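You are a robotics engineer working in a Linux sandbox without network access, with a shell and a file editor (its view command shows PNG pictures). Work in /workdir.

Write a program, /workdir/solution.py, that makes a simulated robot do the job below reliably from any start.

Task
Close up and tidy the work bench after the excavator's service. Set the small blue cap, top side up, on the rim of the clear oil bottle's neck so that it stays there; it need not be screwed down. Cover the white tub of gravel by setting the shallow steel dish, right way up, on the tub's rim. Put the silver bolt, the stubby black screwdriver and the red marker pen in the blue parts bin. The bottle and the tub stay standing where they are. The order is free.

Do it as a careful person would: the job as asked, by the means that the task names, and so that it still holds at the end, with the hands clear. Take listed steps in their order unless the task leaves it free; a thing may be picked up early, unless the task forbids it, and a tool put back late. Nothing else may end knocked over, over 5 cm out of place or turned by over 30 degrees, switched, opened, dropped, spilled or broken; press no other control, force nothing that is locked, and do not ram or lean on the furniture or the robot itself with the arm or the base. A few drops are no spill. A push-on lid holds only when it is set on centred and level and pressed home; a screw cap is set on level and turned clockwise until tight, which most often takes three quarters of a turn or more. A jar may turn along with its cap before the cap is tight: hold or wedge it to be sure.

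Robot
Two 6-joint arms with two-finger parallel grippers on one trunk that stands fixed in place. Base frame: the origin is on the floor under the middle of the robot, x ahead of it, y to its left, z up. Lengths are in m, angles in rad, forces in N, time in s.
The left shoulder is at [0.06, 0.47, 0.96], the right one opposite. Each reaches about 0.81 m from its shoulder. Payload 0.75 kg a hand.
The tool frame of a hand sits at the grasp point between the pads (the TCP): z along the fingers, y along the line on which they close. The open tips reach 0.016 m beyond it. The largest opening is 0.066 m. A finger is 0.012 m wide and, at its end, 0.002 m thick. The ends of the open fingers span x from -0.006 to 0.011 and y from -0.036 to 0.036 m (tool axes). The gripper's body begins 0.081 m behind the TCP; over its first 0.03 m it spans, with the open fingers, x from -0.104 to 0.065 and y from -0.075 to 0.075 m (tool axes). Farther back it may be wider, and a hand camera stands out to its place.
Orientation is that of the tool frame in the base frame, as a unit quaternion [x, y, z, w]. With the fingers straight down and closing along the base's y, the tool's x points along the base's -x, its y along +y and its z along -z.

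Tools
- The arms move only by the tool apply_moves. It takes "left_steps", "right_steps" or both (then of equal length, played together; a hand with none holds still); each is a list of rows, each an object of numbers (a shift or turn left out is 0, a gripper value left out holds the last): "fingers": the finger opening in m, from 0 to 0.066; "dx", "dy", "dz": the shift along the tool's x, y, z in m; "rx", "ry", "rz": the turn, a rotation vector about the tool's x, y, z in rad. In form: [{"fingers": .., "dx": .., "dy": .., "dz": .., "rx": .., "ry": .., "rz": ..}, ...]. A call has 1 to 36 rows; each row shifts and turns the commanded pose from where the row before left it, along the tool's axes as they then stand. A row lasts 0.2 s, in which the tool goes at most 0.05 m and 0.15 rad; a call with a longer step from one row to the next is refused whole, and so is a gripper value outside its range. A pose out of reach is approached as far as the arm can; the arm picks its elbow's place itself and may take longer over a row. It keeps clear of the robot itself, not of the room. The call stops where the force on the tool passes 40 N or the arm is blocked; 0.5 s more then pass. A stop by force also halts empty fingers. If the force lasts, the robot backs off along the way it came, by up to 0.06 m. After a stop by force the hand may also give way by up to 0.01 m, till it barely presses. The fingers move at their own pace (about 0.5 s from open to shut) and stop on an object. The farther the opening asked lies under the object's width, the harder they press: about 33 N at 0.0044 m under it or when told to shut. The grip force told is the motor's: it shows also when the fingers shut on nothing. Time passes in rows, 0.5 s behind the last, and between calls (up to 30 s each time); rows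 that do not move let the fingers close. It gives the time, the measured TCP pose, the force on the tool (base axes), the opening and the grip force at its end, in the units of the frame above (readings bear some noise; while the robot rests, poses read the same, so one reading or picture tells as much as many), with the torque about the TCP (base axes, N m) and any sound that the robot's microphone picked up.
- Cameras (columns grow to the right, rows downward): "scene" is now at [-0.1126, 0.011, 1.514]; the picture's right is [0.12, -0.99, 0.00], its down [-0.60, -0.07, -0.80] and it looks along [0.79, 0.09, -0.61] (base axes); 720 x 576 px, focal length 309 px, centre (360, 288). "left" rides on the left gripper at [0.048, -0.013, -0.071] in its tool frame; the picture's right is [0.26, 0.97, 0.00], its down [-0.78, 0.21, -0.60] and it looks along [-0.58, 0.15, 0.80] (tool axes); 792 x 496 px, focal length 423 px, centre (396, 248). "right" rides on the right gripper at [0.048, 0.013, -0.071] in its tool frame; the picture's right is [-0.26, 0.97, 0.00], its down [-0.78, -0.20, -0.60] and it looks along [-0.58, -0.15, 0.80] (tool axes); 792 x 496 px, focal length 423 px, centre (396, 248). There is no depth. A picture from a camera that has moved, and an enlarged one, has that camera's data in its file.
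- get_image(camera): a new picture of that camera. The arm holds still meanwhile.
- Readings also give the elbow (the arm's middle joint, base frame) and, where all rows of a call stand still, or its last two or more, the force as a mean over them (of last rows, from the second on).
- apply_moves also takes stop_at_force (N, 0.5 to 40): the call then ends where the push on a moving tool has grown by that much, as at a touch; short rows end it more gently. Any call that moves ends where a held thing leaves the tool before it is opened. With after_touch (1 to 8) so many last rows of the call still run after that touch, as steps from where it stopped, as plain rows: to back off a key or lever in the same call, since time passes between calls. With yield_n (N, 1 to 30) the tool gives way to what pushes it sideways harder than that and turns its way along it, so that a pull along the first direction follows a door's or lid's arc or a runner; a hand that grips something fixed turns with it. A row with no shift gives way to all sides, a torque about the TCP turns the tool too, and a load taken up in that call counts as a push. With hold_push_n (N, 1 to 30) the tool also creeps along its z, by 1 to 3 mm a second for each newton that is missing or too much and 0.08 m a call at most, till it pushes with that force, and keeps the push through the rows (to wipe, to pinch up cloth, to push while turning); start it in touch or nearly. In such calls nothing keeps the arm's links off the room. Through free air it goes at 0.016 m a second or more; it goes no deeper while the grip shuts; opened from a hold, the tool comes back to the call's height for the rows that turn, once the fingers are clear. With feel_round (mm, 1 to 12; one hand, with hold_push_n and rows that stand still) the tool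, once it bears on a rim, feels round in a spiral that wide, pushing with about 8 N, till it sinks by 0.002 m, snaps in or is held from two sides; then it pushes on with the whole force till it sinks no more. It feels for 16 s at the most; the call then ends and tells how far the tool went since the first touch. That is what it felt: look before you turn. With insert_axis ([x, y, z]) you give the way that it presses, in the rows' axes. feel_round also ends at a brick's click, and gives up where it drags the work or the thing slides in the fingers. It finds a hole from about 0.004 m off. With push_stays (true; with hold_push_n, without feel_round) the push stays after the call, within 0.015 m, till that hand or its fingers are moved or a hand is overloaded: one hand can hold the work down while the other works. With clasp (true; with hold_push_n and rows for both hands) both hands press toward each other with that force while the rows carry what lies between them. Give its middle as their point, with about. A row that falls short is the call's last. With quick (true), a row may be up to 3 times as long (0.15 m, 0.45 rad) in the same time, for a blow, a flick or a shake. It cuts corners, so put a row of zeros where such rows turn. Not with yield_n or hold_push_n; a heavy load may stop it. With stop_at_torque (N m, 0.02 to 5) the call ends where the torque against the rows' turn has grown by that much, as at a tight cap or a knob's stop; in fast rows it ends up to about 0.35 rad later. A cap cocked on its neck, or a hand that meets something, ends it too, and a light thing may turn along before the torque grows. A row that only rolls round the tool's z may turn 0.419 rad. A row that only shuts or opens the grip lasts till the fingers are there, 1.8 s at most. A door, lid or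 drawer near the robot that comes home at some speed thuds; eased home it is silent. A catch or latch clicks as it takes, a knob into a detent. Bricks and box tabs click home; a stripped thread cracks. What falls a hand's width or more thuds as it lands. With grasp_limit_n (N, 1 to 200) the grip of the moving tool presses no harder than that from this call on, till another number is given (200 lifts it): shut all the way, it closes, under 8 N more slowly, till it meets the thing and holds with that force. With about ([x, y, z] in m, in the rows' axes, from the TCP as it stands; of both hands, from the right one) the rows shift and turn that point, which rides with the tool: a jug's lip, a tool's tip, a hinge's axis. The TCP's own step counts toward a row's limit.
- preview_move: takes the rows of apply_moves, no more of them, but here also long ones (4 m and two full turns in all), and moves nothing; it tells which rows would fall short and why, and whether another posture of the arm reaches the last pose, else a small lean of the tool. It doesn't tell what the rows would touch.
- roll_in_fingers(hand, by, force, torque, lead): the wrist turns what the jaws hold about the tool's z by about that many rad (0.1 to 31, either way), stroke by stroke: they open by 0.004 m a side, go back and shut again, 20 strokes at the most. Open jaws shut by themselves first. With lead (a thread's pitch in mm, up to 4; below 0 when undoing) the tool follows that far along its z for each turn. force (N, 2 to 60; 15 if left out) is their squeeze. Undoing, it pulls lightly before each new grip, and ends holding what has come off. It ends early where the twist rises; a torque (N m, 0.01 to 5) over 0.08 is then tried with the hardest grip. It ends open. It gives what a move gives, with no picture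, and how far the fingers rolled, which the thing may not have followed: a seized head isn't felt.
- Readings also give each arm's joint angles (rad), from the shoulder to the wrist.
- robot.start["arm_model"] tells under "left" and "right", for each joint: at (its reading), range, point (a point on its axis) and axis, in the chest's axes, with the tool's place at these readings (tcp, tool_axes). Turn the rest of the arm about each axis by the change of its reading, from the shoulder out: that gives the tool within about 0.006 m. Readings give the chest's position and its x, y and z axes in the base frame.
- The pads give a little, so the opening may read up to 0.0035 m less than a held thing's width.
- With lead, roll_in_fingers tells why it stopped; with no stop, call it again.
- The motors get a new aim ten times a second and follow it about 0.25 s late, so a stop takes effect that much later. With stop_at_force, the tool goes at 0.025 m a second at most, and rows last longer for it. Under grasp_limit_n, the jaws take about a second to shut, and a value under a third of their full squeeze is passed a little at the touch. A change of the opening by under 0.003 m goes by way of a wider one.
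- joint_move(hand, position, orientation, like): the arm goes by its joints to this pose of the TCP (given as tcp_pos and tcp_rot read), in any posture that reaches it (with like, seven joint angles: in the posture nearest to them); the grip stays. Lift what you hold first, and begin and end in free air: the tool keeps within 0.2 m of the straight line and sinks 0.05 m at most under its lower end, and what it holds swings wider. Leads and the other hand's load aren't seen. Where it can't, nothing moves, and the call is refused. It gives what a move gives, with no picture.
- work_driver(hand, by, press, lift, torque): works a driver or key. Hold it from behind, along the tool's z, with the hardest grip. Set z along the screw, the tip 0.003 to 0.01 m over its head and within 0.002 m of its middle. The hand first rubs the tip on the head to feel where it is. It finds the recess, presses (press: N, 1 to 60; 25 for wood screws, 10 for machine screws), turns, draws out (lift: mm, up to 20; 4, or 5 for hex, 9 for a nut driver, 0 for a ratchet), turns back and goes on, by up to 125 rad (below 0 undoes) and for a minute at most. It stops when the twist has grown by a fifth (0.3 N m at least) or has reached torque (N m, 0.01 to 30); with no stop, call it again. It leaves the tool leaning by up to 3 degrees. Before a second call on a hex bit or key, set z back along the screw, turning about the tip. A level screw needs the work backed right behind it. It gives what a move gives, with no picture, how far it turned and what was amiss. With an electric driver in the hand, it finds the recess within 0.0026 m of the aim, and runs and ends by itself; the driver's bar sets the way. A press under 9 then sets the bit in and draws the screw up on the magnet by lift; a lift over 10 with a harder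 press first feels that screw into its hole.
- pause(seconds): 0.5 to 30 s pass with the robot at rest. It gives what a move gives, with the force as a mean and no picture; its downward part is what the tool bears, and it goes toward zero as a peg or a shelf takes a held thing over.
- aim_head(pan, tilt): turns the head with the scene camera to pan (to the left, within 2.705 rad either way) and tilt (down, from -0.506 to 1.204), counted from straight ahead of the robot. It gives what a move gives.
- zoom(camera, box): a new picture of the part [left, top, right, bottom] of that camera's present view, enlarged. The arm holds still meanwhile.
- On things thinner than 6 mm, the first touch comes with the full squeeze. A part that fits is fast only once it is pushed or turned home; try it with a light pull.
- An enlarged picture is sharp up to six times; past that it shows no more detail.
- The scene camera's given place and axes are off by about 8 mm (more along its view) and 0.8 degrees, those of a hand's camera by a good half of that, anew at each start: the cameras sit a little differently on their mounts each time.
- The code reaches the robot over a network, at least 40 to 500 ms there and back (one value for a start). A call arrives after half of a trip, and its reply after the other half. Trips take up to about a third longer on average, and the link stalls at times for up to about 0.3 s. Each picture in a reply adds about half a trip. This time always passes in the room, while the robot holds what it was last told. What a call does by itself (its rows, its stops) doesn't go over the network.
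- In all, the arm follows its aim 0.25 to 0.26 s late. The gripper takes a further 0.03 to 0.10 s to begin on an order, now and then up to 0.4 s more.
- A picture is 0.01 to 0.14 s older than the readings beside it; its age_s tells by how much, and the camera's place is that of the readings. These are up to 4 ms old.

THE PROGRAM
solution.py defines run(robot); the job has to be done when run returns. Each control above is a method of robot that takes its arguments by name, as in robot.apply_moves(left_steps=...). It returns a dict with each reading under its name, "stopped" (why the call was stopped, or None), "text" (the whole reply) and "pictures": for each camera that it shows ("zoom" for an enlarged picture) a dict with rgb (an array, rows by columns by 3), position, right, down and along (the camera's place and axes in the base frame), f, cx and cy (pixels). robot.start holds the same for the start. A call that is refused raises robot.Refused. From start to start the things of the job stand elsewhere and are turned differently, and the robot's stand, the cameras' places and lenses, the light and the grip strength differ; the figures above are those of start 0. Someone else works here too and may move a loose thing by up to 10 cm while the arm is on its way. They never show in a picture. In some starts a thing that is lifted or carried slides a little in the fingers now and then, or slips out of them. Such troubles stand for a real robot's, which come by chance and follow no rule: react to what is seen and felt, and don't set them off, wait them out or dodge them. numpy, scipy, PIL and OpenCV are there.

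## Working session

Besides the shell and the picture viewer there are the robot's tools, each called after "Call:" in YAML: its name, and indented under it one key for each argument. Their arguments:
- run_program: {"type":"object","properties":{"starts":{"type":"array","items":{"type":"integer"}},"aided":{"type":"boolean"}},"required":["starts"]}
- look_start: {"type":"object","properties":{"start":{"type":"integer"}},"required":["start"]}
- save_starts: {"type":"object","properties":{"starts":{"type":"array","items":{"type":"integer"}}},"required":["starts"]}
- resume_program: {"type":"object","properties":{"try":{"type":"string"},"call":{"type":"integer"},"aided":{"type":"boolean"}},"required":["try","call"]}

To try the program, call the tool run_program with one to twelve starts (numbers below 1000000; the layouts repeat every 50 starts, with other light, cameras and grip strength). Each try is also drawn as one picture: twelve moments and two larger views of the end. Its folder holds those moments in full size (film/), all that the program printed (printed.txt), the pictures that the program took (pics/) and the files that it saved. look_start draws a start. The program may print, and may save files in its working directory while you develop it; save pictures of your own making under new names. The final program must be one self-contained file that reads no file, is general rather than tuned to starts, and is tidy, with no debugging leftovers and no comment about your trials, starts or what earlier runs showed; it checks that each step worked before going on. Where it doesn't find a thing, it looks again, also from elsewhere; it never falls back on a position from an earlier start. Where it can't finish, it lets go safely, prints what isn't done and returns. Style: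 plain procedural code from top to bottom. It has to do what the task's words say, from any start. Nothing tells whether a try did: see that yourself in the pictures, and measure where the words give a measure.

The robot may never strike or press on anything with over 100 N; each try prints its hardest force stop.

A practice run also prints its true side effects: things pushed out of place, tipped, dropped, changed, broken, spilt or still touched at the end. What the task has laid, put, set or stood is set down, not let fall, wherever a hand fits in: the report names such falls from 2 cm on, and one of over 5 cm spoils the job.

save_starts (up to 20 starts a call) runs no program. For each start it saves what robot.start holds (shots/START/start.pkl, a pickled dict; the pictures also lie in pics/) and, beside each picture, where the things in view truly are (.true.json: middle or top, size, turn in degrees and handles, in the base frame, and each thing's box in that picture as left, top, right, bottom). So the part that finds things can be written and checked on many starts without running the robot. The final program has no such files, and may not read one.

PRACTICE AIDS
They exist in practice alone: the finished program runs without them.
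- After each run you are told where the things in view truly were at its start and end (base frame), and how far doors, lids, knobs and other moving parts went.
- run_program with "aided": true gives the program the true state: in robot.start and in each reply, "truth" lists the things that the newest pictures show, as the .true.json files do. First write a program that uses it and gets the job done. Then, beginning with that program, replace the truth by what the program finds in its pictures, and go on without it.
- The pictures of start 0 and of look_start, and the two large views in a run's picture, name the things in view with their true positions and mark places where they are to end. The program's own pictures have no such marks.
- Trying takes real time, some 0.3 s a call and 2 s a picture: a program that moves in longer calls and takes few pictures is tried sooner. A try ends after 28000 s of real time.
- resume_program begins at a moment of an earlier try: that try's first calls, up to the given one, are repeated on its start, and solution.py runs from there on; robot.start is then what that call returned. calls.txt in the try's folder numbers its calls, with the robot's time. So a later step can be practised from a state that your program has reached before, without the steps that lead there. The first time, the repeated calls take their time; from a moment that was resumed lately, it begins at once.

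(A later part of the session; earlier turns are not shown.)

```bash
cd /workdir && cat parts/p2_cam.py parts/p3_shape.py
```

```text
# ---------------------------------------------------------------- cameras and their calibration

MOUNT = {"left": frame([0.048, -0.0127, -0.071], rotation([-0.5436, -0.4189, 1.2644])),
         "right": frame([0.048, 0.0127, -0.071], rotation([-0.4482, -0.5828, 1.7590]))}
# The calibration holds shift and turn of the scene camera, then for each arm the offsets
# of its joints, shift and turn of its camera, and shift and turn of its foot.
ARM_PART = {"left": slice(6, 24), "right": slice(24, 42)}
CALIBRATION_SPREAD = np.array([0.008] * 3 + [0.014] * 3 + 2 * (
    [0.01, 0.01, 0.015, 0.04, 0.04, 0.05] + [0.004] * 3 + [0.007] * 3 + [0.004, 0.003, 0.002, 0.006, 0.006, 0.001]))
FINGER_CORNER = np.array([0.0083, 0.001, 0.016])
FINGER = np.array([[-0.0025, 0, 0.016], [0.0085, 0, 0.016], [-0.0025, 0.0012, 0.016], [0.0085, 0.0012, 0.016],
                   [-0.021, 0.005, -0.06], [0.025, 0.006, -0.06], [-0.021, 0.032, -0.06], [0.025, 0.032, -0.06]])
KNUCKLE = np.array([[x, y, z] for y in (0.006, 0.028)
                    for x, z in ((0, -0.037), (0.02, -0.037), (0.026, -0.044), (0.029, -0.052), (0.029, -0.06))])
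CELL = 0.001
MAP_CORNER, MAP_SHAPE = np.array([0.95, 0.85]), (780, 1700)


def camera_of(picture):
    axes = np.stack([picture["right"], picture["down"], picture["along"]], 1)
    return SimpleNamespace(pose=frame(picture["position"], Rotation.from_matrix(axes).as_matrix()),
                           f=picture["f"], centre=np.array([picture["cx"], picture["cy"]]) - 0.5)


def project(camera, points):
    local = (points - camera.pose[:3, 3]) @ camera.pose[:3, :3]
    return camera.centre + camera.f * local[..., :2] / np.maximum(local[..., 2:], 0.005)


def on_level(camera, pixels, height=BENCH_Z):
    """Where the rays of these pixels meet a level plane."""
    rays = (np.asarray(pixels) - camera.centre) / camera.f @ camera.pose[:3, :2].T + camera.pose[:3, 2]
    return camera.pose[:3, 3] + rays * (height - camera.pose[2, 3]) / np.minimum(rays[..., 2:], -1e-3)


def mount_of(hand, calibration):
    numbers = calibration[ARM_PART[hand]]
    return frame(MOUNT[hand][:3, 3] + numbers[6:9], rotation(numbers[9:12]) @ MOUNT[hand][:3, :3])


def true_camera(S, shot, calibration=None):
    """The camera of a shot, corrected by the calibration."""
    calibration = S.calibration if calibration is None else calibration
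    pose = shot.given.pose
    if shot.hand is None:
        pose = frame(pose[:3, 3] + calibration[:3], rotation(calibration[3:6]) @ pose[:3, :3])
    else:
        pose = tool_for_reading(shot.hand, shot.q, calibration) @ shot.rest @ mount_of(shot.hand, calibration)
    return SimpleNamespace(pose=pose, f=shot.given.f, centre=shot.given.centre)


def scene_shot(S, lefts=(0, 180, 360, 540), tops=(144, 288)):
    """Enlarged scene pictures, by default of the whole bench, joined into one."""
    rows = [[S.robot.zoom(camera="scene", box=[left, top, left + 180, top + 144])["pictures"]["zoom"]
             for left in lefts] for top in tops]
    rgb = np.vstack([np.hstack([picture["rgb"] for picture in row]) for row in rows])
    return SimpleNamespace(hand=None, given=camera_of(rows[0][0]), rgb=rgb, seen=np.ones(rgb.shape[:2], bool))


def hand_shot(S, hand):
    picture = S.robot.get_image(camera=hand)["pictures"][hand]
    given, q = camera_of(picture), read_joints(S, hand)
    rest = np.linalg.inv(tool_at(hand, q)) @ given.pose @ np.linalg.inv(MOUNT[hand])
    return SimpleNamespace(hand=hand, given=given, rgb=picture["rgb"], seen=~finger_mask(S, hand), q=q, rest=rest,
                           gap=finger_gap(S, hand))


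def tool_camera(S, hand, calibration=None):
    """A hand's camera in the axes of its own tool."""
    camera = camera_of(S.robot.start["pictures"][hand])
    camera.pose = mount_of(hand, S.calibration if calibration is None else calibration)
    return camera


def finger_points(points, side, gap):
    return (points + np.multiply.outer(gap, [0, 0.5, 0])) * [1, side, 1]


def outline_mask(camera, points, shape, margin=0):
    """The pixels that a convex body covers."""
    hull = cv2.convexHull(np.clip(project(camera, points), -2e4, 2e4).astype(np.float32))
    mask = cv2.fillConvexPoly(np.zeros(shape, np.uint8), np.round(hull).astype(np.int32), 1)
    if margin:
        cv2.polylines(mask, [np.round(hull).astype(np.int32)], True, 1, 2 * margin)
    return mask > 0


def finger_mask(S, hand):
    camera, shape = tool_camera(S, hand), S.robot.start["pictures"][hand]["rgb"].shape[:2]
    return np.any([outline_mask(camera, finger_points(part, side, finger_gap(S, hand)), shape, 4)
                   for side in (-1, 1) for part in (FINGER, KNUCKLE)], 0)


def fingertip_pixels(S, shots):
    """The outer corners of the open fingertips: what stays dark in all the shots."""
    camera, gap = tool_camera(S, shots[0].hand), shots[0].gap
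    light = blur(np.max([shot.rgb.max(2) for shot in shots], 0), 0.7)
    found = []
    for side in (-1, 1):
        tip, beyond = project(camera, finger_points(FINGER_CORNER + [[0, 0, 0], [0.002, -0.0005, 0.002]], side, gap))
        rows, columns = np.mgrid[:light.shape[0], :light.shape[1]]
        near = np.hypot(columns - tip[0], rows - tip[1]) < 90
        dark = morph(light < np.percentile(light[near], [5, 80]).mean(), cv2.MORPH_OPEN, 3)
        labels = cv2.connectedComponents(dark.astype(np.uint8))[1]
        finger = near & dark & (labels == np.bincount(labels[near & dark]).argmax())
        pixels = np.c_[columns[finger], rows[finger]]
        ahead = pixels @ unit(beyond - tip)
        found.append(pixels[ahead > ahead.max() - 1].mean(0))
    return SimpleNamespace(shot=shots[0], pixels=np.array(found))


def cell_points(view, cells):
    """Bench points of a top view's cells (column, row)."""
    cells = np.asarray(cells, float)
    return np.concatenate([view.corner - cells[..., ::-1] * CELL, np.full(cells.shape[:-1] + (1,), BENCH_Z)], -1)


def top_view(S, shot):
    """A shot redrawn on the bench's plane, with far things at the top."""
    camera = true_camera(S, shot)
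    rows, columns = np.nonzero(shot.seen[::8, ::8])
    points = on_level(camera, 8 * np.c_[columns, rows])[:, :2]
    reach = 2.2 * (camera.pose[2, 3] - BENCH_Z)
    points = np.clip(points, camera.pose[:2, 3] - reach, camera.pose[:2, 3] + reach)
    cells = np.clip((MAP_CORNER - points) / CELL, 0, MAP_SHAPE).astype(int)
    first = np.minimum(cells.min(0), np.array(MAP_SHAPE) - 16)
    size = np.maximum(cells.max(0) - first, 16)
    view = SimpleNamespace(shot=shot, camera=camera, first=first, corner=MAP_CORNER - first * CELL)
    points = cell_points(view, np.stack(np.meshgrid(np.arange(size[1]), np.arange(size[0])), -1))
    pixels = project(camera, points).astype(np.float32)
    view.rgb = cv2.remap(shot.rgb, pixels, None, cv2.INTER_LINEAR).astype(np.float32)
    view.seen = cv2.remap(shot.seen.astype(np.uint8) * 255, pixels, None, cv2.INTER_LINEAR) == 255
    view.seen &= length(points[..., :2] - camera.pose[:2, 3]) < reach
    return view


def blur(image, sigma):
    return cv2.GaussianBlur(image.astype(np.float32), (0, 0), sigma)


def masked_blur(image, mask, sigma):
    return blur(image * mask, sigma) / np.maximum(blur(mask, sigma), 1e-3)


def morph(mask, operation, size):
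    kernel = cv2.getStructuringElement(cv2.MORPH_ELLIPSE, (size, size))
    return cv2.morphologyEx(mask.astype(np.uint8), operation, kernel) > 0


def tones(rgb):
    """Brightness, blue against red and green against both, on a log scale."""
    red, green, blue = np.moveaxis(np.log(rgb + 4.0), -1, 0)
    return np.stack([(red + green + blue) / 3, blue - red, green - (red + blue) / 2], -1)


def bench_grain(view):
    """The mottling of the bare bench top in a view, and where the bench is bare."""
    tone = tones(blur(view.rgb, 1.0))
    light = blur(tone[..., 0], 1.5)
    smooth = view.seen & (np.hypot(*np.gradient(light)) < 0.02)
    greyish = smooth & (light > np.log(55)) & (np.abs(tone[..., 1] - 0.17) < 0.28)
    if greyish.sum() < 2000:
        return np.zeros_like(light), np.zeros_like(smooth)
    bare = smooth & (np.abs(tone - np.median(tone[greyish], 0)) < [0.4, 0.08, 0.04]).all(-1)
    bare = morph(morph(bare, cv2.MORPH_ERODE, 7), cv2.MORPH_OPEN, 15)
    grain = masked_blur(tone[..., 0], bare, 1.2) - masked_blur(tone[..., 0], bare, 5)
    grain = (grain - masked_blur(grain, bare, 5)) * bare
    return grain / np.sqrt(masked_blur(grain ** 2, bare, 12) + 0.002 ** 2), bare


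def on_map(view, values):
    (top, left), (rows, columns) = view.first, values.shape
    whole = np.zeros(MAP_SHAPE, values.dtype)
    whole[top:top + rows, left:left + columns] = values
    return whole


def draw_map(S):
    """From the scene picture: the bench's mottling, which hand pictures are matched to, its extent and what is bare."""
    view = top_view(S, S.scene)
    grain, bare = (on_map(view, values) for values in bench_grain(view))
    labels = cv2.connectedComponents(bare.astype(np.uint8))[1]
    top = bare & (np.bincount(labels.ravel())[labels] > 4000)
    bench = cv2.fillConvexPoly(np.zeros(MAP_SHAPE, np.uint8), cv2.convexHull(cv2.findNonZero(top.astype(np.uint8))), 1)
    bench = morph(bench, cv2.MORPH_DILATE, 15)
    S.map = SimpleNamespace(grain=grain, bare=bare, bench=bench, corner=MAP_CORNER, camera=view.camera)


def map_value(values, points):
    cells = np.clip((MAP_CORNER - points[..., :2]) / CELL, 0, np.subtract(MAP_SHAPE, 1)).astype(int)
    return values[cells[..., 0], cells[..., 1]]


def match_grain(S, view, reach):
    """Patches of bench that a hand's view shares with the map: cells in the map, here and there."""
    half, found = 22, []
    grain, bare = bench_grain(view)
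    padded = np.pad(S.map.grain, reach)
    step = int(np.clip(np.sqrt(bare.sum() / 120), 10, 40))
    for row, column in zip(*grid(*(np.arange(half, size - half, step) for size in bare.shape))):
        window = np.s_[row - half:row + half + 1, column - half:column + half + 1]
        patch, weight = grain[window], bare[window].astype(np.float32)
        if weight.mean() < 0.65:
            continue
        top, left = view.first + (row - half, column - half)
        area = padded[top:top + 2 * (half + reach) + 1, left:left + 2 * (half + reach) + 1]
        energy = np.maximum(cv2.matchTemplate(area ** 2, weight, cv2.TM_CCORR), 0.4 * weight.sum())
        fit = cv2.matchTemplate(area, patch, cv2.TM_CCORR) / np.sqrt(energy * (patch ** 2).sum() + 1e-6)
        _, best, _, (i, j) = cv2.minMaxLoc(fit)
        if best > 0.4 and 0 < min(i, j) and max(i, j) < 2 * reach:
            here = np.array([left, top]) + half
            slip = np.array([i + peak_offset(*fit[j, i - 1:i + 2]), j + peak_offset(*fit[j - 1:j + 2, i])]) - reach
            found.append((here, here + slip))
    return np.array(found).reshape(-1, 2, 2)


def peak_offset(before, peak, after):
    return (before - after) / np.minimum(2 * (before + after - 2 * peak), -1e-9)


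def tie_to_map(S, shot, reach):
    """Pixels of a hand's shot and of the scene picture that show the same spots of the bench."""
    view = top_view(S, shot)
    pairs = match_grain(S, view, reach)
    if len(pairs) < 8:
        return None
    here, there = pairs[:, 0].astype(np.float32), pairs[:, 1].astype(np.float32)
    _, agree = cv2.estimateAffine2D(here, there, ransacReprojThreshold=1.0 + reach / 20, maxIters=3000)
    keep = np.flatnonzero(agree) if agree is not None else []
    if len(keep) < max(8, 0.25 * len(pairs)):
        return None
    keep = keep[np.linspace(0, len(keep) - 1, min(len(keep), 40)).astype(int)]
    return SimpleNamespace(shot=shot, pixels=project(view.camera, cell_points(S.map, here[keep])),
                           scene_pixels=project(S.map.camera, cell_points(S.map, there[keep])))


def calibration_misfit(calibration, S):
    scene = true_camera(S, S.scene, calibration)
    misfit = [calibration / CALIBRATION_SPREAD]
    for tie in S.ties:
        seen = on_level(true_camera(S, tie.shot, calibration), tie.pixels)
        misfit.append((seen - on_level(scene, tie.scene_pixels))[:, :2].ravel() / 0.002)
    for tips in S.fingertips:
        corners = np.array([finger_points(FINGER_CORNER, side, tips.shot.gap) for side in (-1, 1)])
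        misfit.append((project(tool_camera(S, tips.shot.hand, calibration), corners) - tips.pixels).ravel())
    return np.concatenate(misfit)


def refit_calibration(S):
    S.calibration = least_squares(calibration_misfit, S.calibration, args=(S,), loss="soft_l1",
                                  x_scale=CALIBRATION_SPREAD, max_nfev=6).x


# ---------------------------------------------------------------- the things and their shapes
# A thing's pose has its origin under its middle, z up and x along its length.

GOALS = {"marker": "bin", "screwdriver": "bin", "bolt": "bin", "dish": "tub", "cap": "bottle"}
RODS = ("marker", "screwdriver", "bolt")
AXIS_HEIGHT = {"marker": 0.009, "screwdriver": 0.0165, "bolt": 0.0065}
# Turned shapes as rings: place along the axis and radius.
RINGS = {
    "cap": [(0, 0.017), (0.016, 0.017)],
    "bottle": [(0, 0.034), (0.125, 0.034), (0.165, 0.018), (0.188, 0.015)],
    "neck": [(-0.017, 0.017), (0, 0.015)],
    "dish": [(0, 0.06), (0.02, 0.067), (0.042, 0.075)],
    "tub": [(0, 0.05), (0.085, 0.058)],
    "marker": [(x, 0.009) for x in np.linspace(-0.0675, 0.0675, 8)],
    "screwdriver": [(-0.0475, 0.012), (-0.035, 0.0165), (-0.015, 0.0165), (0.005, 0.013),
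                    (0.025, 0.003), (0.0475, 0.003)],
    "bolt": [(-0.029, 0.009), (-0.022, 0.009), (-0.005, 0.005), (0.012, 0.005), (0.029, 0.005)]}
BIN_HALF, BIN_INSIDE, BIN_HEIGHT, BIN_LIP = np.array([0.1175, 0.075]), np.array([0.106, 0.069]), 0.125, 0.068
# How high a thing's foot rests in each goal, and by how much the dish and the cap sink past their rims.
SEAT_Z = {"bench": BENCH_Z, "bin": BENCH_Z + 0.004, "tub": BENCH_Z + 0.075, "bottle": BENCH_Z + 0.179}
SINK = 0.009
# What the arms keep clear of, as prisms: x, y, half length, half width, rounding and height.
PRISMS = {
    "cap": [(0, 0, 0, 0, 0.017, 0.016)],
    "bottle": [(0, 0, 0, 0, 0.04, 0.15), (0, 0, 0, 0, 0.026, 0.19)],
    "dish": [(0, 0, 0, 0, 0.075, 0.042)],
    "tub": [(0, 0, 0, 0, 0.06, 0.086)],
    "marker": [(0, 0, 0.059, 0, 0.009, 0.018)],
    "screwdriver": [(-0.021, 0, 0.01, 0, 0.0165, 0.033), (0.025, 0, 0.02, 0, 0.003, 0.02)],
    "bolt": [(0, 0, 0.021, 0, 0.008, 0.016)],
    "bin": [(0, 0.073, 0.1175, 0.002, 0, BIN_HEIGHT), (0, -0.073, 0.1175, 0.002, 0, BIN_HEIGHT),
            (-0.112, 0, 0.0055, 0.075, 0, BIN_HEIGHT), (0.113, 0, 0.0045, 0.075, 0, BIN_LIP)]}


def standing(x, y, yaw=0.0, z=BENCH_Z):
    x, y, yaw, z = np.broadcast_arrays(x, y, yaw, z)
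    return frame(np.stack([x, y, z], -1), turn(2, yaw))


def yaw_of(pose):
    return np.arctan2(pose[1, 0], pose[0, 0])


def ring(name, count, place, radius, squareness=0.0, rise=0.0):
    """Points on a circle round a thing's axis."""
    angles = np.linspace(0, 2 * np.pi, count, endpoint=False)
    points = heading(angles) * radius * (1 + squareness * np.sin(2 * angles[:, None]) ** 2) + [0, 0, place]
    return points[:, [2, 0, 1]] + [0, 0, AXIS_HEIGHT[name] + rise] if name in RODS else points


def surface_points(name):
    if name == "bin":
        return np.stack(grid(BIN_HALF[0] * np.array([-1, 1]), BIN_HALF[1] * np.array([-1, 1]), [0, BIN_HEIGHT]), -1)
    return np.concatenate([ring(name, 8 if name in RODS else 24, *size) for size in RINGS[name]])


def beside(prism, pose, points):
    """Level distance of points from the side of a thing's prism."""
    local = (points - pose[:2, 3]) @ turn(2, yaw_of(pose))[:2, :2]
    return length(excess(np.abs(local - prism[:2]) - prism[2:4])) - prism[4]


def random_tries(low, high, count):
    return np.random.default_rng(0).uniform(low, high, (count, len(low)))


def batched(cost, tries):
    """The costs of many tries, a few at a time to spare memory; infinite for those that are impossible."""
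    costs = [cost(batch) for batch in np.array_split(tries, len(tries) // 400 + 1) if len(batch)]
    return np.nan_to_num(np.concatenate([[], *costs]), nan=np.inf, posinf=np.inf)


def search(cost, tries, low, high, chains=64, rounds=5, stride=0.12):
    """The cheapest numbers in a box: the best of some tries, bettered by ever finer random steps."""
    random, span, brood = np.random.default_rng(0), np.subtract(high, low), 6
    if len(tries) == 0:
        return np.array(low, float), np.inf
    costs = batched(cost, tries)
    while chains > 1:
        best = np.argsort(costs)[:chains]
        tries, costs = tries[best], costs[best]
        for _ in range(rounds):
            shape = (len(tries), brood, len(span))
            steps = random.normal(size=shape) * (random.random(shape) < 0.6) * random.uniform(0.1, 1, shape[:2] + (1,))
            fresh = np.clip(tries[:, None] + steps * stride * span, low, high)
            fresh_costs = batched(cost, fresh.reshape(-1, len(span))).reshape(shape[:2])
            pick = np.arange(len(tries)), fresh_costs.argmin(1)
            better = fresh_costs[pick] < costs
            tries[better], costs[better] = fresh[pick][better], fresh_costs[pick][better]
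        chains, brood, stride = chains // 2, 2 * brood, 0.65 * stride
    return tries[costs.argmin()], costs.min()
```

```bash
cd /workdir && cat parts/p4_find.py parts/p4_track.py
```

```text
# ---------------------------------------------------------------- finding things in pictures

# A paint tells how the tones change toward the inside of an outline, and whether the other way counts too.
PAINTS = {"blue": (0, 1, 0, 0), "hole": (0, -1, 0, 0), "red": (0, -0.5, -0.5, 0), "amber": (0, -2, 0, 0),
          "dark": (-1, -2, 0, 0), "bright": (1, 0, 0, 0), "pale": (0.7, -3, 0, 0),
          "line": (1, 0, 0, 1), "inner": (1, 0, 0, 1), "outer": (1, 0, 0, 1)}


def turned(name, paint, *rings):
    """A convex part of a thing, spanned by rings round its axis."""
    points = np.concatenate([ring(name, 48, *size) for size in rings])
    return SimpleNamespace(paint=paint, solid=len(rings) > 1, points=points)


def slab(paint, *levels):
    """A convex part of a thing, spanned by rectangles: height, x from and to, y from and to."""
    points = np.array([(x, y, level[0]) for level in levels for x in level[1:3] for y in level[3:]])
    return SimpleNamespace(paint=paint, solid=len(levels) > 1, points=points)


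PARTS = {
    "cap": [turned("cap", "blue", (0, 0.0167), (0.0155, 0.0167), (0.016, 0.0161)),
            turned("cap", "line", (0.0151, 0.0162))],
    "bottle": [turned("bottle", "amber", (0, 0.0287), (0.004, 0.0337), (0.1304, 0.0337), (0.1643, 0.0155)),
               turned("bottle", "blue", (0.1706, 0.0169), (0.1721, 0.0169)), turned("bottle", "hole", (0.172, 0.0136))],
    "neck": [turned("neck", "blue", (-0.0174, 0.0169), (-0.0159, 0.0169)), turned("neck", "hole", (-0.016, 0.0136))],
    "dish": [turned("dish", "line", (0.0413, 0.0749)), turned("dish", "inner", (0.012, 0.0639)),
             turned("dish", "outer", (0, 0.05), (0.004, 0.058), (0.012, 0.0648), (0.0413, 0.0749))],
    "tub": [turned("tub", "pale", (0, 0.0501), (0.0856, 0.0579)), turned("tub", "line", (0.0856, 0.0577))],
    "marker": [turned("marker", "bright", (-0.0586, 0.0084), (0.0193, 0.0084)),
               turned("marker", "red", (0.0217, 0.0091), (0.0675, 0.0085)),
               turned("marker", "red", (-0.0664, 0.0083), (-0.0586, 0.0084))],
    "screwdriver": [turned("screwdriver", "dark", (-0.0482, 0.004), (-0.0435, 0.015, 0.07), (-0.0394, 0.0172, 0.07),
                           (-0.019, 0.0165, 0.07), (-0.005, 0.012, 0.1)),
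                    turned("screwdriver", "dark", (-0.007, 0.012, 0.1), (0.001, 0.0133, 0.1), (0.003, 0.011)),
                    turned("screwdriver", "bright", (0.004, 0.002), (0.033, 0.002)),
                    turned("screwdriver", "dark", (0.033, 0.0028), (0.043, 0.0027), (0.048, 0.001))],
    "bolt": [turned("bolt", "bright", (-0.024, 0.0042, 0, 0.0014), (0.0261, 0.0035)),
             slab("bright", (0.0169, -0.029, -0.0228, -0.005, 0.005)),
             turned("bolt", None, (-0.029, 0.009, 0, 0.002), (-0.0228, 0.009, 0, 0.002))],
    "bin": [slab("blue", (0, -0.112, 0.114, -0.071, 0.071), (0.0655, -0.112, 0.118, -0.071, 0.071)),
            slab("blue", (0, -0.112, -0.11, -0.071, 0.071), (0.124, -0.114, -0.112, -0.074, 0.074)),
            slab("blue", (0, -0.112, 0.114, 0.062, 0.071), (0.124, -0.114, 0.117, 0.066, 0.074)),
            slab("blue", (0, -0.112, 0.114, -0.071, -0.062), (0.124, -0.114, 0.117, -0.074, -0.066))]}
# The step of the search for each thing, and the score from which it counts as seen.
STEP = {"cap": 0.004, "bottle": 0.005, "neck": 0.004, "dish": 0.005, "tub": 0.005, "marker": 0.006,
        "screwdriver": 0.006, "bolt": 0.004, "bin": 0.012}
SEEN_FROM = {"cap": 0.6, "bottle": 0.55, "neck": 0.7, "dish": 0.5, "tub": 0.55, "marker": 0.7,
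             "screwdriver": 0.6, "bolt": 0.56, "bin": 0.66}
CLEAR_EDGE, CHANCE_SCORE = 0.06, 0.35


def size_of(name):
    return np.ptp(surface_points(name), axis=0)


def outline(name, eye, count):
    """Some points, outward normals and paints along the outlines that a thing shows to an eye, in its own axes."""
    gaze, spacing = unit(-eye), np.pi * size_of(name)[:2].mean() / count
    across = unit(np.cross(gaze, [0.6, 0.8, 0] if abs(gaze[2]) > 0.5 else UP))
    shown = []
    for part in PARTS[name]:
        rays = part.points - eye
        flat = rays @ np.c_[across, np.cross(gaze, across)] * length(eye) / np.maximum(rays @ gaze, 0.005)[:, None]
        order = cv2.convexHull(flat.astype(np.float32), returnPoints=False)[:, 0]
        order = np.r_[order, order[0]]
        way = np.r_[0, np.cumsum(length(np.diff(flat[order], axis=0)))]
        marks = np.arange(min(spacing, way[-1]) / 2, way[-1], spacing)
        sides = unit(np.cross(rays[order[1:]], rays[order[:-1]]))
        points = np.stack([np.interp(marks, way, values) for values in part.points[order].T], -1)
        shown.append(SimpleNamespace(paint=part.paint, solid=part.solid, sides=sides, distance=length(rays.mean(0)),
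                                     points=points, normals=sides[np.searchsorted(way, marks) - 1]))
    samples = []
    for a in (part for part in shown if part.paint):
        # A vessel's inner lines show only through its opening, its first part, and the outer ones only beside it.
        beyond = ((a.points - eye) @ shown[0].sides.T).max(1)
        keep = {"inner": beyond < 0, "outer": beyond > 0.002}.get(a.paint, np.ones(len(beyond), bool))
        for b in shown:
            if a is not b and a.solid and b.solid and (b.distance < a.distance or b.paint == a.paint):
                keep &= ((a.points - eye) @ b.sides.T).max(1) > -0.0003
        samples.append((a.points[keep], a.normals[keep], np.repeat(a.paint, keep.sum())))
    return [np.concatenate(values) for values in zip(*samples)]


def sight(S, shot):
    """A shot made ready for the search: its tones and the tone of the bare bench."""
    view = SimpleNamespace(hand=shot.hand, camera=true_camera(S, shot), tone=tones(blur(shot.rgb, 0.6)),
                           seen=shot.seen, bench=None)
    bench = tones_at(screened(view, {}), cell_points(S.map, 8 * np.argwhere(S.map.bare[::8, ::8])[:, ::-1]))
    bench = bench[np.isfinite(bench[:, 0])]
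    view.bench = np.median(bench, 0) if len(bench) > 20 else None
    return view


def screened(view, things):
    """A view with NaN for what the fingers and these things cover."""
    seen = view.seen.copy()
    for name, pose in things.items():
        for part in PARTS[name]:
            seen &= ~outline_mask(view.camera, carry(pose, part.points), seen.shape, 2)
    return SimpleNamespace(**{**vars(view), "seen": seen, "tone": np.where(seen[..., None], view.tone, np.nan)})


def tones_at(view, points):
    pixels = project(view.camera, points).astype(np.float32).reshape(-1, 2)
    padded = np.resize(pixels, (len(pixels) // 1000 + 1, 1000, 2))
    found = cv2.remap(view.tone, padded, None, cv2.INTER_LINEAR, borderValue=(np.nan,) * 3)
    return found.reshape(-1, 3)[:len(pixels)].reshape(points.shape)


def eye_of(view, poses):
    return carry(np.linalg.inv(poses), view.camera.pose[None, :3, 3])[..., 0, :]


def edge_maps(tone, paint, spread=2):
    """For each of twelve directions, how clear an edge of a paint faces that way within some pixels."""
    down, right = (np.nan_to_num(-2.5 * slope) for slope in np.gradient(blur(tone @ np.float32(paint[:3]), 0.6)))
    size = np.hypot(down, right) + 1e-6
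    clearness = size / (0.5 * size + 0.5 * cv2.dilate(size, np.ones((4 * spread + 1,) * 2)) + CLEAR_EDGE)
    maps = np.full((12, tone.shape[0] + 2, tone.shape[1] + 2), np.nan, np.float16)
    for layer, (x, y, _) in zip(maps, np.float32(heading(np.arange(12) * np.pi / 6))):
        facing = (x * right + y * down) / size
        facing = np.square(np.square(facing if paint[3] else excess(facing)))
        widened = cv2.dilate(clearness * facing, np.ones((2 * spread - 1,) * 2))
        layer[1:-1, 1:-1] = np.where(np.isnan(tone[..., 0]), np.nan, blur(widened, 0.5 * spread))
    return maps


def likely_places(view, name, places, count):
    """The places at which something of a thing's main colour stands out most from what is round it."""
    levels = places[:, None] + np.array([[0.5], [0.8]]) * size_of(name)[2] * UP
    around = levels[:, :1] + 0.9 * size_of(name)[1] * heading(np.arange(12) * np.pi / 6)
    paint = np.float32(PAINTS[PARTS[name][0].paint][:3])
    inside, outside = tones_at(view, levels) @ paint, tones_at(view, around) @ paint
    stands_out = np.median(np.nan_to_num(np.fmax(*inside.T)[:, None] - outside, nan=0.1), 1)
    return places[np.argsort(-stands_out)[:count]]


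def rough_poses(view, name, places, count):
    """The few poses, with the thing lying at one of some places, that agree best with a picture."""
    step, size = STEP[name], size_of(name)
    places = places[np.isfinite(tones_at(view, places[:, None] + np.array([[0], [size[2]]]) * UP)).any((1, 2))]
    if len(places) == 0:
        return []
    yaws = np.arange(0, 2 * np.pi, 3 * step / size[0]) if name in RODS + ("bin",) else np.zeros(1)
    if len(yaws) > 1:
        places = likely_places(view, name, places, 60000 // len(yaws))
    poses = standing(*places[:, :2].T[..., None], yaws, places[:, 2:]).reshape(-1, 4, 4)
    poses = poses @ standing(-PARTS[name][0].points[:, 0].mean(), 0, 0, 0)
    eyes, scores = eye_of(view, poses), np.zeros(len(poses))
    scale = min(1, 3.5 * np.median(length(eyes)) / (step * view.camera.f))
    tone = cv2.resize(view.tone, None, fx=scale, fy=scale, interpolation=cv2.INTER_AREA)
    kinds = sorted({PAINTS[part.paint] for part in PARTS[name] if part.paint})
    maps = np.array([edge_maps(tone, kind) for kind in kinds])
    groups = np.round(3 * unit(eyes)) @ [1, 8, 64]
    for group in np.unique(groups):
        alike = groups == group
        points, normals, paints = outline(name, eyes[alike].mean(0), 36)
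        on, off = (scale * project(view.camera, carry(poses[alike], p)) for p in (points, points + 0.001 * normals))
        facing = np.round(np.arctan2(*np.moveaxis(off - on, -1, 0)[::-1]) * 6 / np.pi).astype(int) % 12
        columns, rows = np.moveaxis(np.clip(on + 1 + scale / 2, 0, np.array(maps.shape[:1:-1]) - 1).astype(int), -1, 0)
        edges = maps[[kinds.index(PAINTS[paint]) for paint in paints], facing, rows, columns]
        scores[alike] = np.nan_to_num(np.float32(edges), nan=0.2).mean(1)
    best, marks = [], carry(poses, np.array([[0, 0, 0], [size[0] / 4, 0, 0]]))
    while len(best) < count and scores.max() > 0:
        best.append(poses[scores.argmax()])
        scores[length(marks - marks[scores.argmax()]).max(1) < 2.5 * step] = 0
    return best


def moved(pose, twists):
    """A pose shifted and turned in its own axes."""
    return pose @ frame(twists[..., :3], rotation(twists[..., 3:]))


def edge_profiles(view, name, pose, reach):
    """The outline of a thing, and how clear an edge of the right kind is at each distance from it."""
    eye = eye_of(view, pose)
    points, normals, paints = outline(name, eye, 100)
    paints = np.float32([PAINTS[paint] for paint in paints])
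    width = max(STEP[name] / 7, 0.9 * length(eye) / view.camera.f)
    offsets = np.arange(-int(3 * reach / width), int(3 * reach / width) + 1) * width / 3
    values = (tones_at(view, carry(pose, points + offsets[:, None, None] * normals)) * paints[:, :3]).sum(-1)
    change = -gaussian_filter1d(values, 3, axis=0, order=1, truncate=2.5) * 3 * np.sqrt(2 * np.pi)
    strength = excess(change) + paints[:, 3] * excess(-change)
    return points, normals, offsets, strength / (0.5 * strength + 0.5 * np.fmax.reduce(strength) + CLEAR_EDGE)


def fit_pose(view, name, pose, freedom):
    """The pose near a guess whose outline lies best on a picture's edges, with its score and the share in sight.

    The rows of freedom are the largest shifts and turns tried, in the thing's axes."""
    reach = np.abs(freedom[:, :3]).max() + 2 * STEP[name]
    for span in (1.0, 0.4):
        points, normals, offsets, profiles = edge_profiles(view, name, pose, reach)
        effects = freedom @ np.c_[normals, np.cross(points, normals)].T
        filled, seen = np.nan_to_num(profiles), np.isfinite(profiles[len(offsets) // 2])

        def cost(numbers):
            place = np.clip((numbers @ effects - offsets[0]) / (offsets[1] - offsets[0]), 0, len(offsets) - 1.001)
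            below, samples = place.astype(int), np.arange(len(points))
            values = filled[below, samples] * (1 - place % 1) + filled[below + 1, samples] * (place % 1)
            return 0.004 * (numbers ** 2).sum(1) - values @ seen / max(seen.sum(), 10)

        high = np.full(len(freedom), span)
        numbers = search(cost, np.r_[random_tries(-high, high, 600), [0 * high]], -high, high, 8, 3)[0]
        best = minimize(lambda tried: cost(tried[None])[0], numbers, method="SLSQP",
                        options={"eps": 0.002, "ftol": 1e-6})
        pose, total = moved(pose, best.x @ freedom), best.fun
    around = tones_at(view, carry(pose, points + (0.001 + 2 * STEP[name]) * normals)[seen])
    return SimpleNamespace(pose=pose, score=-total, share=seen.mean(), merit=seen.mean() * (-total - CHANCE_SCORE),
                           on_bench=bench_share(view, around))


def bench_share(view, tone):
    """The share of some tones that are the bench's, in light or shade."""
    tone = tone[np.isfinite(tone[:, 0])]
    if view.bench is None or len(tone) == 0:
        return 1.0
    return np.mean((np.abs(tone - view.bench) < [0.65, 0.16, 0.08]).all(1))


def bench_freedom(name):
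    """How a thing that lies on the bench may be off a rough pose; the screwdriver may tip forward."""
    step = 1.5 * STEP[name]
    freedom = np.diag([step, step, 0, 0, 0.12, 2 * step / size_of(name)[0]])
    freedom[4, [0, 2]] = -0.002, -0.002
    return freedom[[0, 1] + [5] * (name in RODS + ("bin",)) + [4] * (name == "screwdriver")]


def turn_bin_round(view, pose, former):
    """The bin's pose with its x toward the end whose wall has the label and the gap, which are not blue."""
    ends = sorted([pose, pose @ standing(0, 0, np.pi, 0)], key=lambda end: -end[:3, 0] @ former[:3, 0])
    wall = block((0.114, 0.114, 1), (-0.055, 0.055, 12), (0.03, 0.115, 12))
    blues = np.array([tones_at(view, carry(end, wall))[:, 1] for end in ends])
    not_blue = np.sum(blues[:, np.isfinite(blues).all(0)] < 0.17 + (0.17 if view.bench is None else view.bench[1]), 1)
    return ends[int(not_blue[1] > not_blue[0] + 3)]


# ---------------------------------------------------------------- keeping track of the things
# S.things holds the poses of the things that are known and not in a hand.

LARGE = ("bin", "tub", "bottle", "dish")
EXPECTED, SEEN_IN_HAND, SURE_IN_HAND = 0.07, 0.63, 0.72
# How far off centre, how high and how tilted a thing may be on its rim.
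SEATED = {"cap": (0.005, 0.006, 0.16), "dish": (0.012, 0.004, 0.06)}
PAD = np.array([0.003, 0.0, 0.01])
# How far a gripped thing may be shifted and turned about the middle of the pads: along its side, across it and upward.
LOOSENESS = {"cap": np.array([0.008, 0.002, 0.006, 0.08, 0.2, 0.08]),
             "dish": np.array([0.002, 0.001, 0.006, 0.08, 0.2, 0.03])}


def others(S, *names):
    return {other: pose for other, pose in S.things.items() if other not in names}


def support(S, name):
    """The goal of a thing if the thing lies in or on it, else the bench."""
    goal = GOALS.get(name)
    if name not in S.things or goal not in S.things:
        return "bench"
    place = (np.linalg.inv(S.things[goal]) @ S.things[name])[:3, 3]
    if goal == "bin":
        return goal if (np.abs(place[:2]) < BIN_HALF).all() else "bench"
    return goal if length(place[:2]) < 0.04 and place[2] > 0.04 else "bench"


def is_done(S, name):
    """Whether a thing lies in the bin, or level and centred in its rim."""
    goal = support(S, name)
    if goal in ("bench", "bin"):
        return goal == "bin"
    pose = S.things[name]
    errors = length((pose - S.things[goal])[:2, 3]), pose[2, 3] - SEAT_Z[goal], length(pose[:2, 2])
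    return np.less(errors, SEATED[name]).all()


def note(S, name, pose):
    """Record where a thing is; what lies in the bin goes along with it."""
    for rod in [rod for rod in RODS if support(S, rod) == name]:
        S.things[rod] = pose @ np.linalg.inv(S.things[name]) @ S.things[rod]
    S.things[name] = pose


def displacement(name, pose, other):
    """How far a thing's middle, or one of its ends, lies from where it does in another pose."""
    ends = np.array([[-0.5, 0, 0], [0.5, 0, 0]]) * size_of(name) * (name in RODS + ("bin",))
    return length(carry(pose, ends) - carry(other, ends)).max()


def expect(S, view, name, freedom=None):
    """Fit a thing where it is known to be; tells whether it is there, and whether it is surely gone."""
    def distance(pose):
        return length(pose[:2, 3] - view.camera.pose[:2, 3])

    nearer = {other: pose for other, pose in others(S, name, support(S, name)).items()
              if distance(pose) < distance(S.things[name]) and support(S, other) != "bin" or support(S, other) == name}
    fit = fit_pose(screened(view, nearer), name, S.things[name], bench_freedom(name) if freedom is None else freedom)
    in_sight = fit.share > 0.3 and eye_of(view, fit.pose)[2] > size_of(name)[2] + 0.025
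    fit.there = in_sight and fit.score > SEEN_FROM[name] - EXPECTED
    fit.gone = in_sight and not fit.there
    return fit


def track(S, view, name, freedom=None):
    """Better a thing's pose from a view; False if the view shows that it is gone."""
    fit = expect(S, view, name, freedom)
    if fit.there:
        note(S, name, fit.pose)
    return not fit.gone


def find(S, views, name, places, good, within=None, guesses=()):
    """Search views for a thing at some places and poses, and record the best of the good fits."""
    found = []
    for view in views:
        clear = screened(view, {} if name in LARGE else others(S, name, within))
        near = places[length(places - view.camera.pose[:3, 3]) < (0.5 if view.hand else np.inf)]
        rough = [*guesses, *rough_poses(clear, name, near, 6)]
        fits = [fit_pose(clear, name, pose, bench_freedom(name)) for pose in rough]
        found += [(fit, clear) for fit in fits if good(fit)]
    if found:
        fit, clear = max(found, key=lambda pair: pair[0].merit)
        note(S, name, turn_bin_round(clear, fit.pose, S.things.get(name, fit.pose)) if name == "bin" else fit.pose)
    return bool(found)


def find_on_bench(S, views, name):
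    """Search the front part of the bench, where the arms reach, for a thing."""
    places = np.stack(grid(np.arange(0.2, 0.85, STEP[name]), np.arange(-0.75, 0.65, STEP[name]), [BENCH_Z]), -1)
    depth = 0.45 if name in LARGE else 0.4
    places = places[map_value(S.map.bench, places) & ~map_value(S.map.bench, places - [depth, 0, 0])]
    return find(S, views, name, places,
                lambda fit: fit.share > 0.65 and fit.score > SEEN_FROM[name] and (name in LARGE or fit.on_bench > 0.65))


def find_in_bin(S, view):
    """Search the bin's floor for the small parts; those that are not seen there are forgotten."""
    expected = {rod: S.things.pop(rod) for rod in RODS if support(S, rod) == "bin"}
    # On the blue floor, steel stands out by its colour as much as by its brightness.
    view = SimpleNamespace(**{**vars(view), "tone": view.tone - view.tone[..., 1:2] * np.float32([1, 0, 0])})
    for rod in [rod for rod in RODS if rod not in S.things]:
        xs, ys = (np.arange(-half, half, STEP[rod]) for half in BIN_INSIDE)
        floor = carry(S.things["bin"], np.stack(grid(xs, ys, [SEAT_Z["bin"] - BENCH_Z]), -1))
        least = SEEN_FROM[rod] + (-EXPECTED if rod in expected else EXPECTED)
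        guesses = [standing(*expected[rod][:2, 3], yaw_of(expected[rod]), SEAT_Z["bin"])] if rod in expected else []
        find(S, [view], rod, floor, lambda fit: fit.share > 0.3 and fit.score > least, "bin", guesses)


def find_on_rim(S, view, name):
    """Look for the dish or the cap on its rim, level or cocked."""
    goal, clear = GOALS[name], screened(view, {})
    seat = standing(*S.things[goal][:2, 3], 0, SEAT_Z[goal])
    tilts = heading(np.arange(6) * np.pi / 3) * 0.012 / size_of(name)[0]
    freedom = np.diag([0.008, 0.008, 0.006, 0.15, 0.15, 0])[:5]
    guesses = [seat] + [seat @ frame(0.005 * UP, rotation(tilt)) for tilt in tilts]
    fit = max((fit_pose(clear, name, guess, freedom) for guess in guesses), key=lambda fit: fit.merit)
    if fit.share > 0.3 and fit.score > SEEN_FROM[name]:
        note(S, name, fit.pose)
    else:
        S.things.pop(name, None)


def see_load(S, view, plan):
    """Measure how a thing sits in the fingers; gives its pose, and whether it was made out."""
    name, tool = plan.name, view.camera.pose @ np.linalg.inv(mount_of(plan.hand, S.calibration))
    clear = view if name == "cap" else screened(view, {})

    def fitted(hold, scale):
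        side, pad = unit(np.cross(hold[:3, 1], UP)), carry(hold, PAD[None])[0]
        axes = np.array([side, hold[:3, 1], np.cross(side, hold[:3, 1])])
        slides = np.r_[np.c_[axes, 0 * axes], np.c_[np.cross(pad, axes), axes]]
        return fit_pose(clear, name, tool @ np.linalg.inv(hold), slides * scale * LOOSENESS[name][:, None])

    fit = fitted(plan.hold, 1)
    if fit.score < SURE_IN_HAND:
        slips = [shifted(plan.hold, slide * size_of(name)[2] * UP) @ frame(PAD, turn(1, pivot)) @ frame(-PAD, np.eye(3))
                 for slide in (0, 0.2, 0.4, 0.6) for pivot in (-0.6, -0.3, 0, 0.3, 0.6)]
        fit = max([fitted(slip, 1) for slip in slips], key=lambda other: other.score * (other.share > 0.18))
    fit = fitted(np.linalg.inv(fit.pose) @ tool, 0.5)
    seen = fit.share > 0.18 and fit.score > SEEN_IN_HAND
    if seen:
        plan.hold = np.linalg.inv(fit.pose) @ tool
        S.load = carry(np.linalg.inv(plan.hold), surface_points(name))
    return tool @ np.linalg.inv(plan.hold), seen
```

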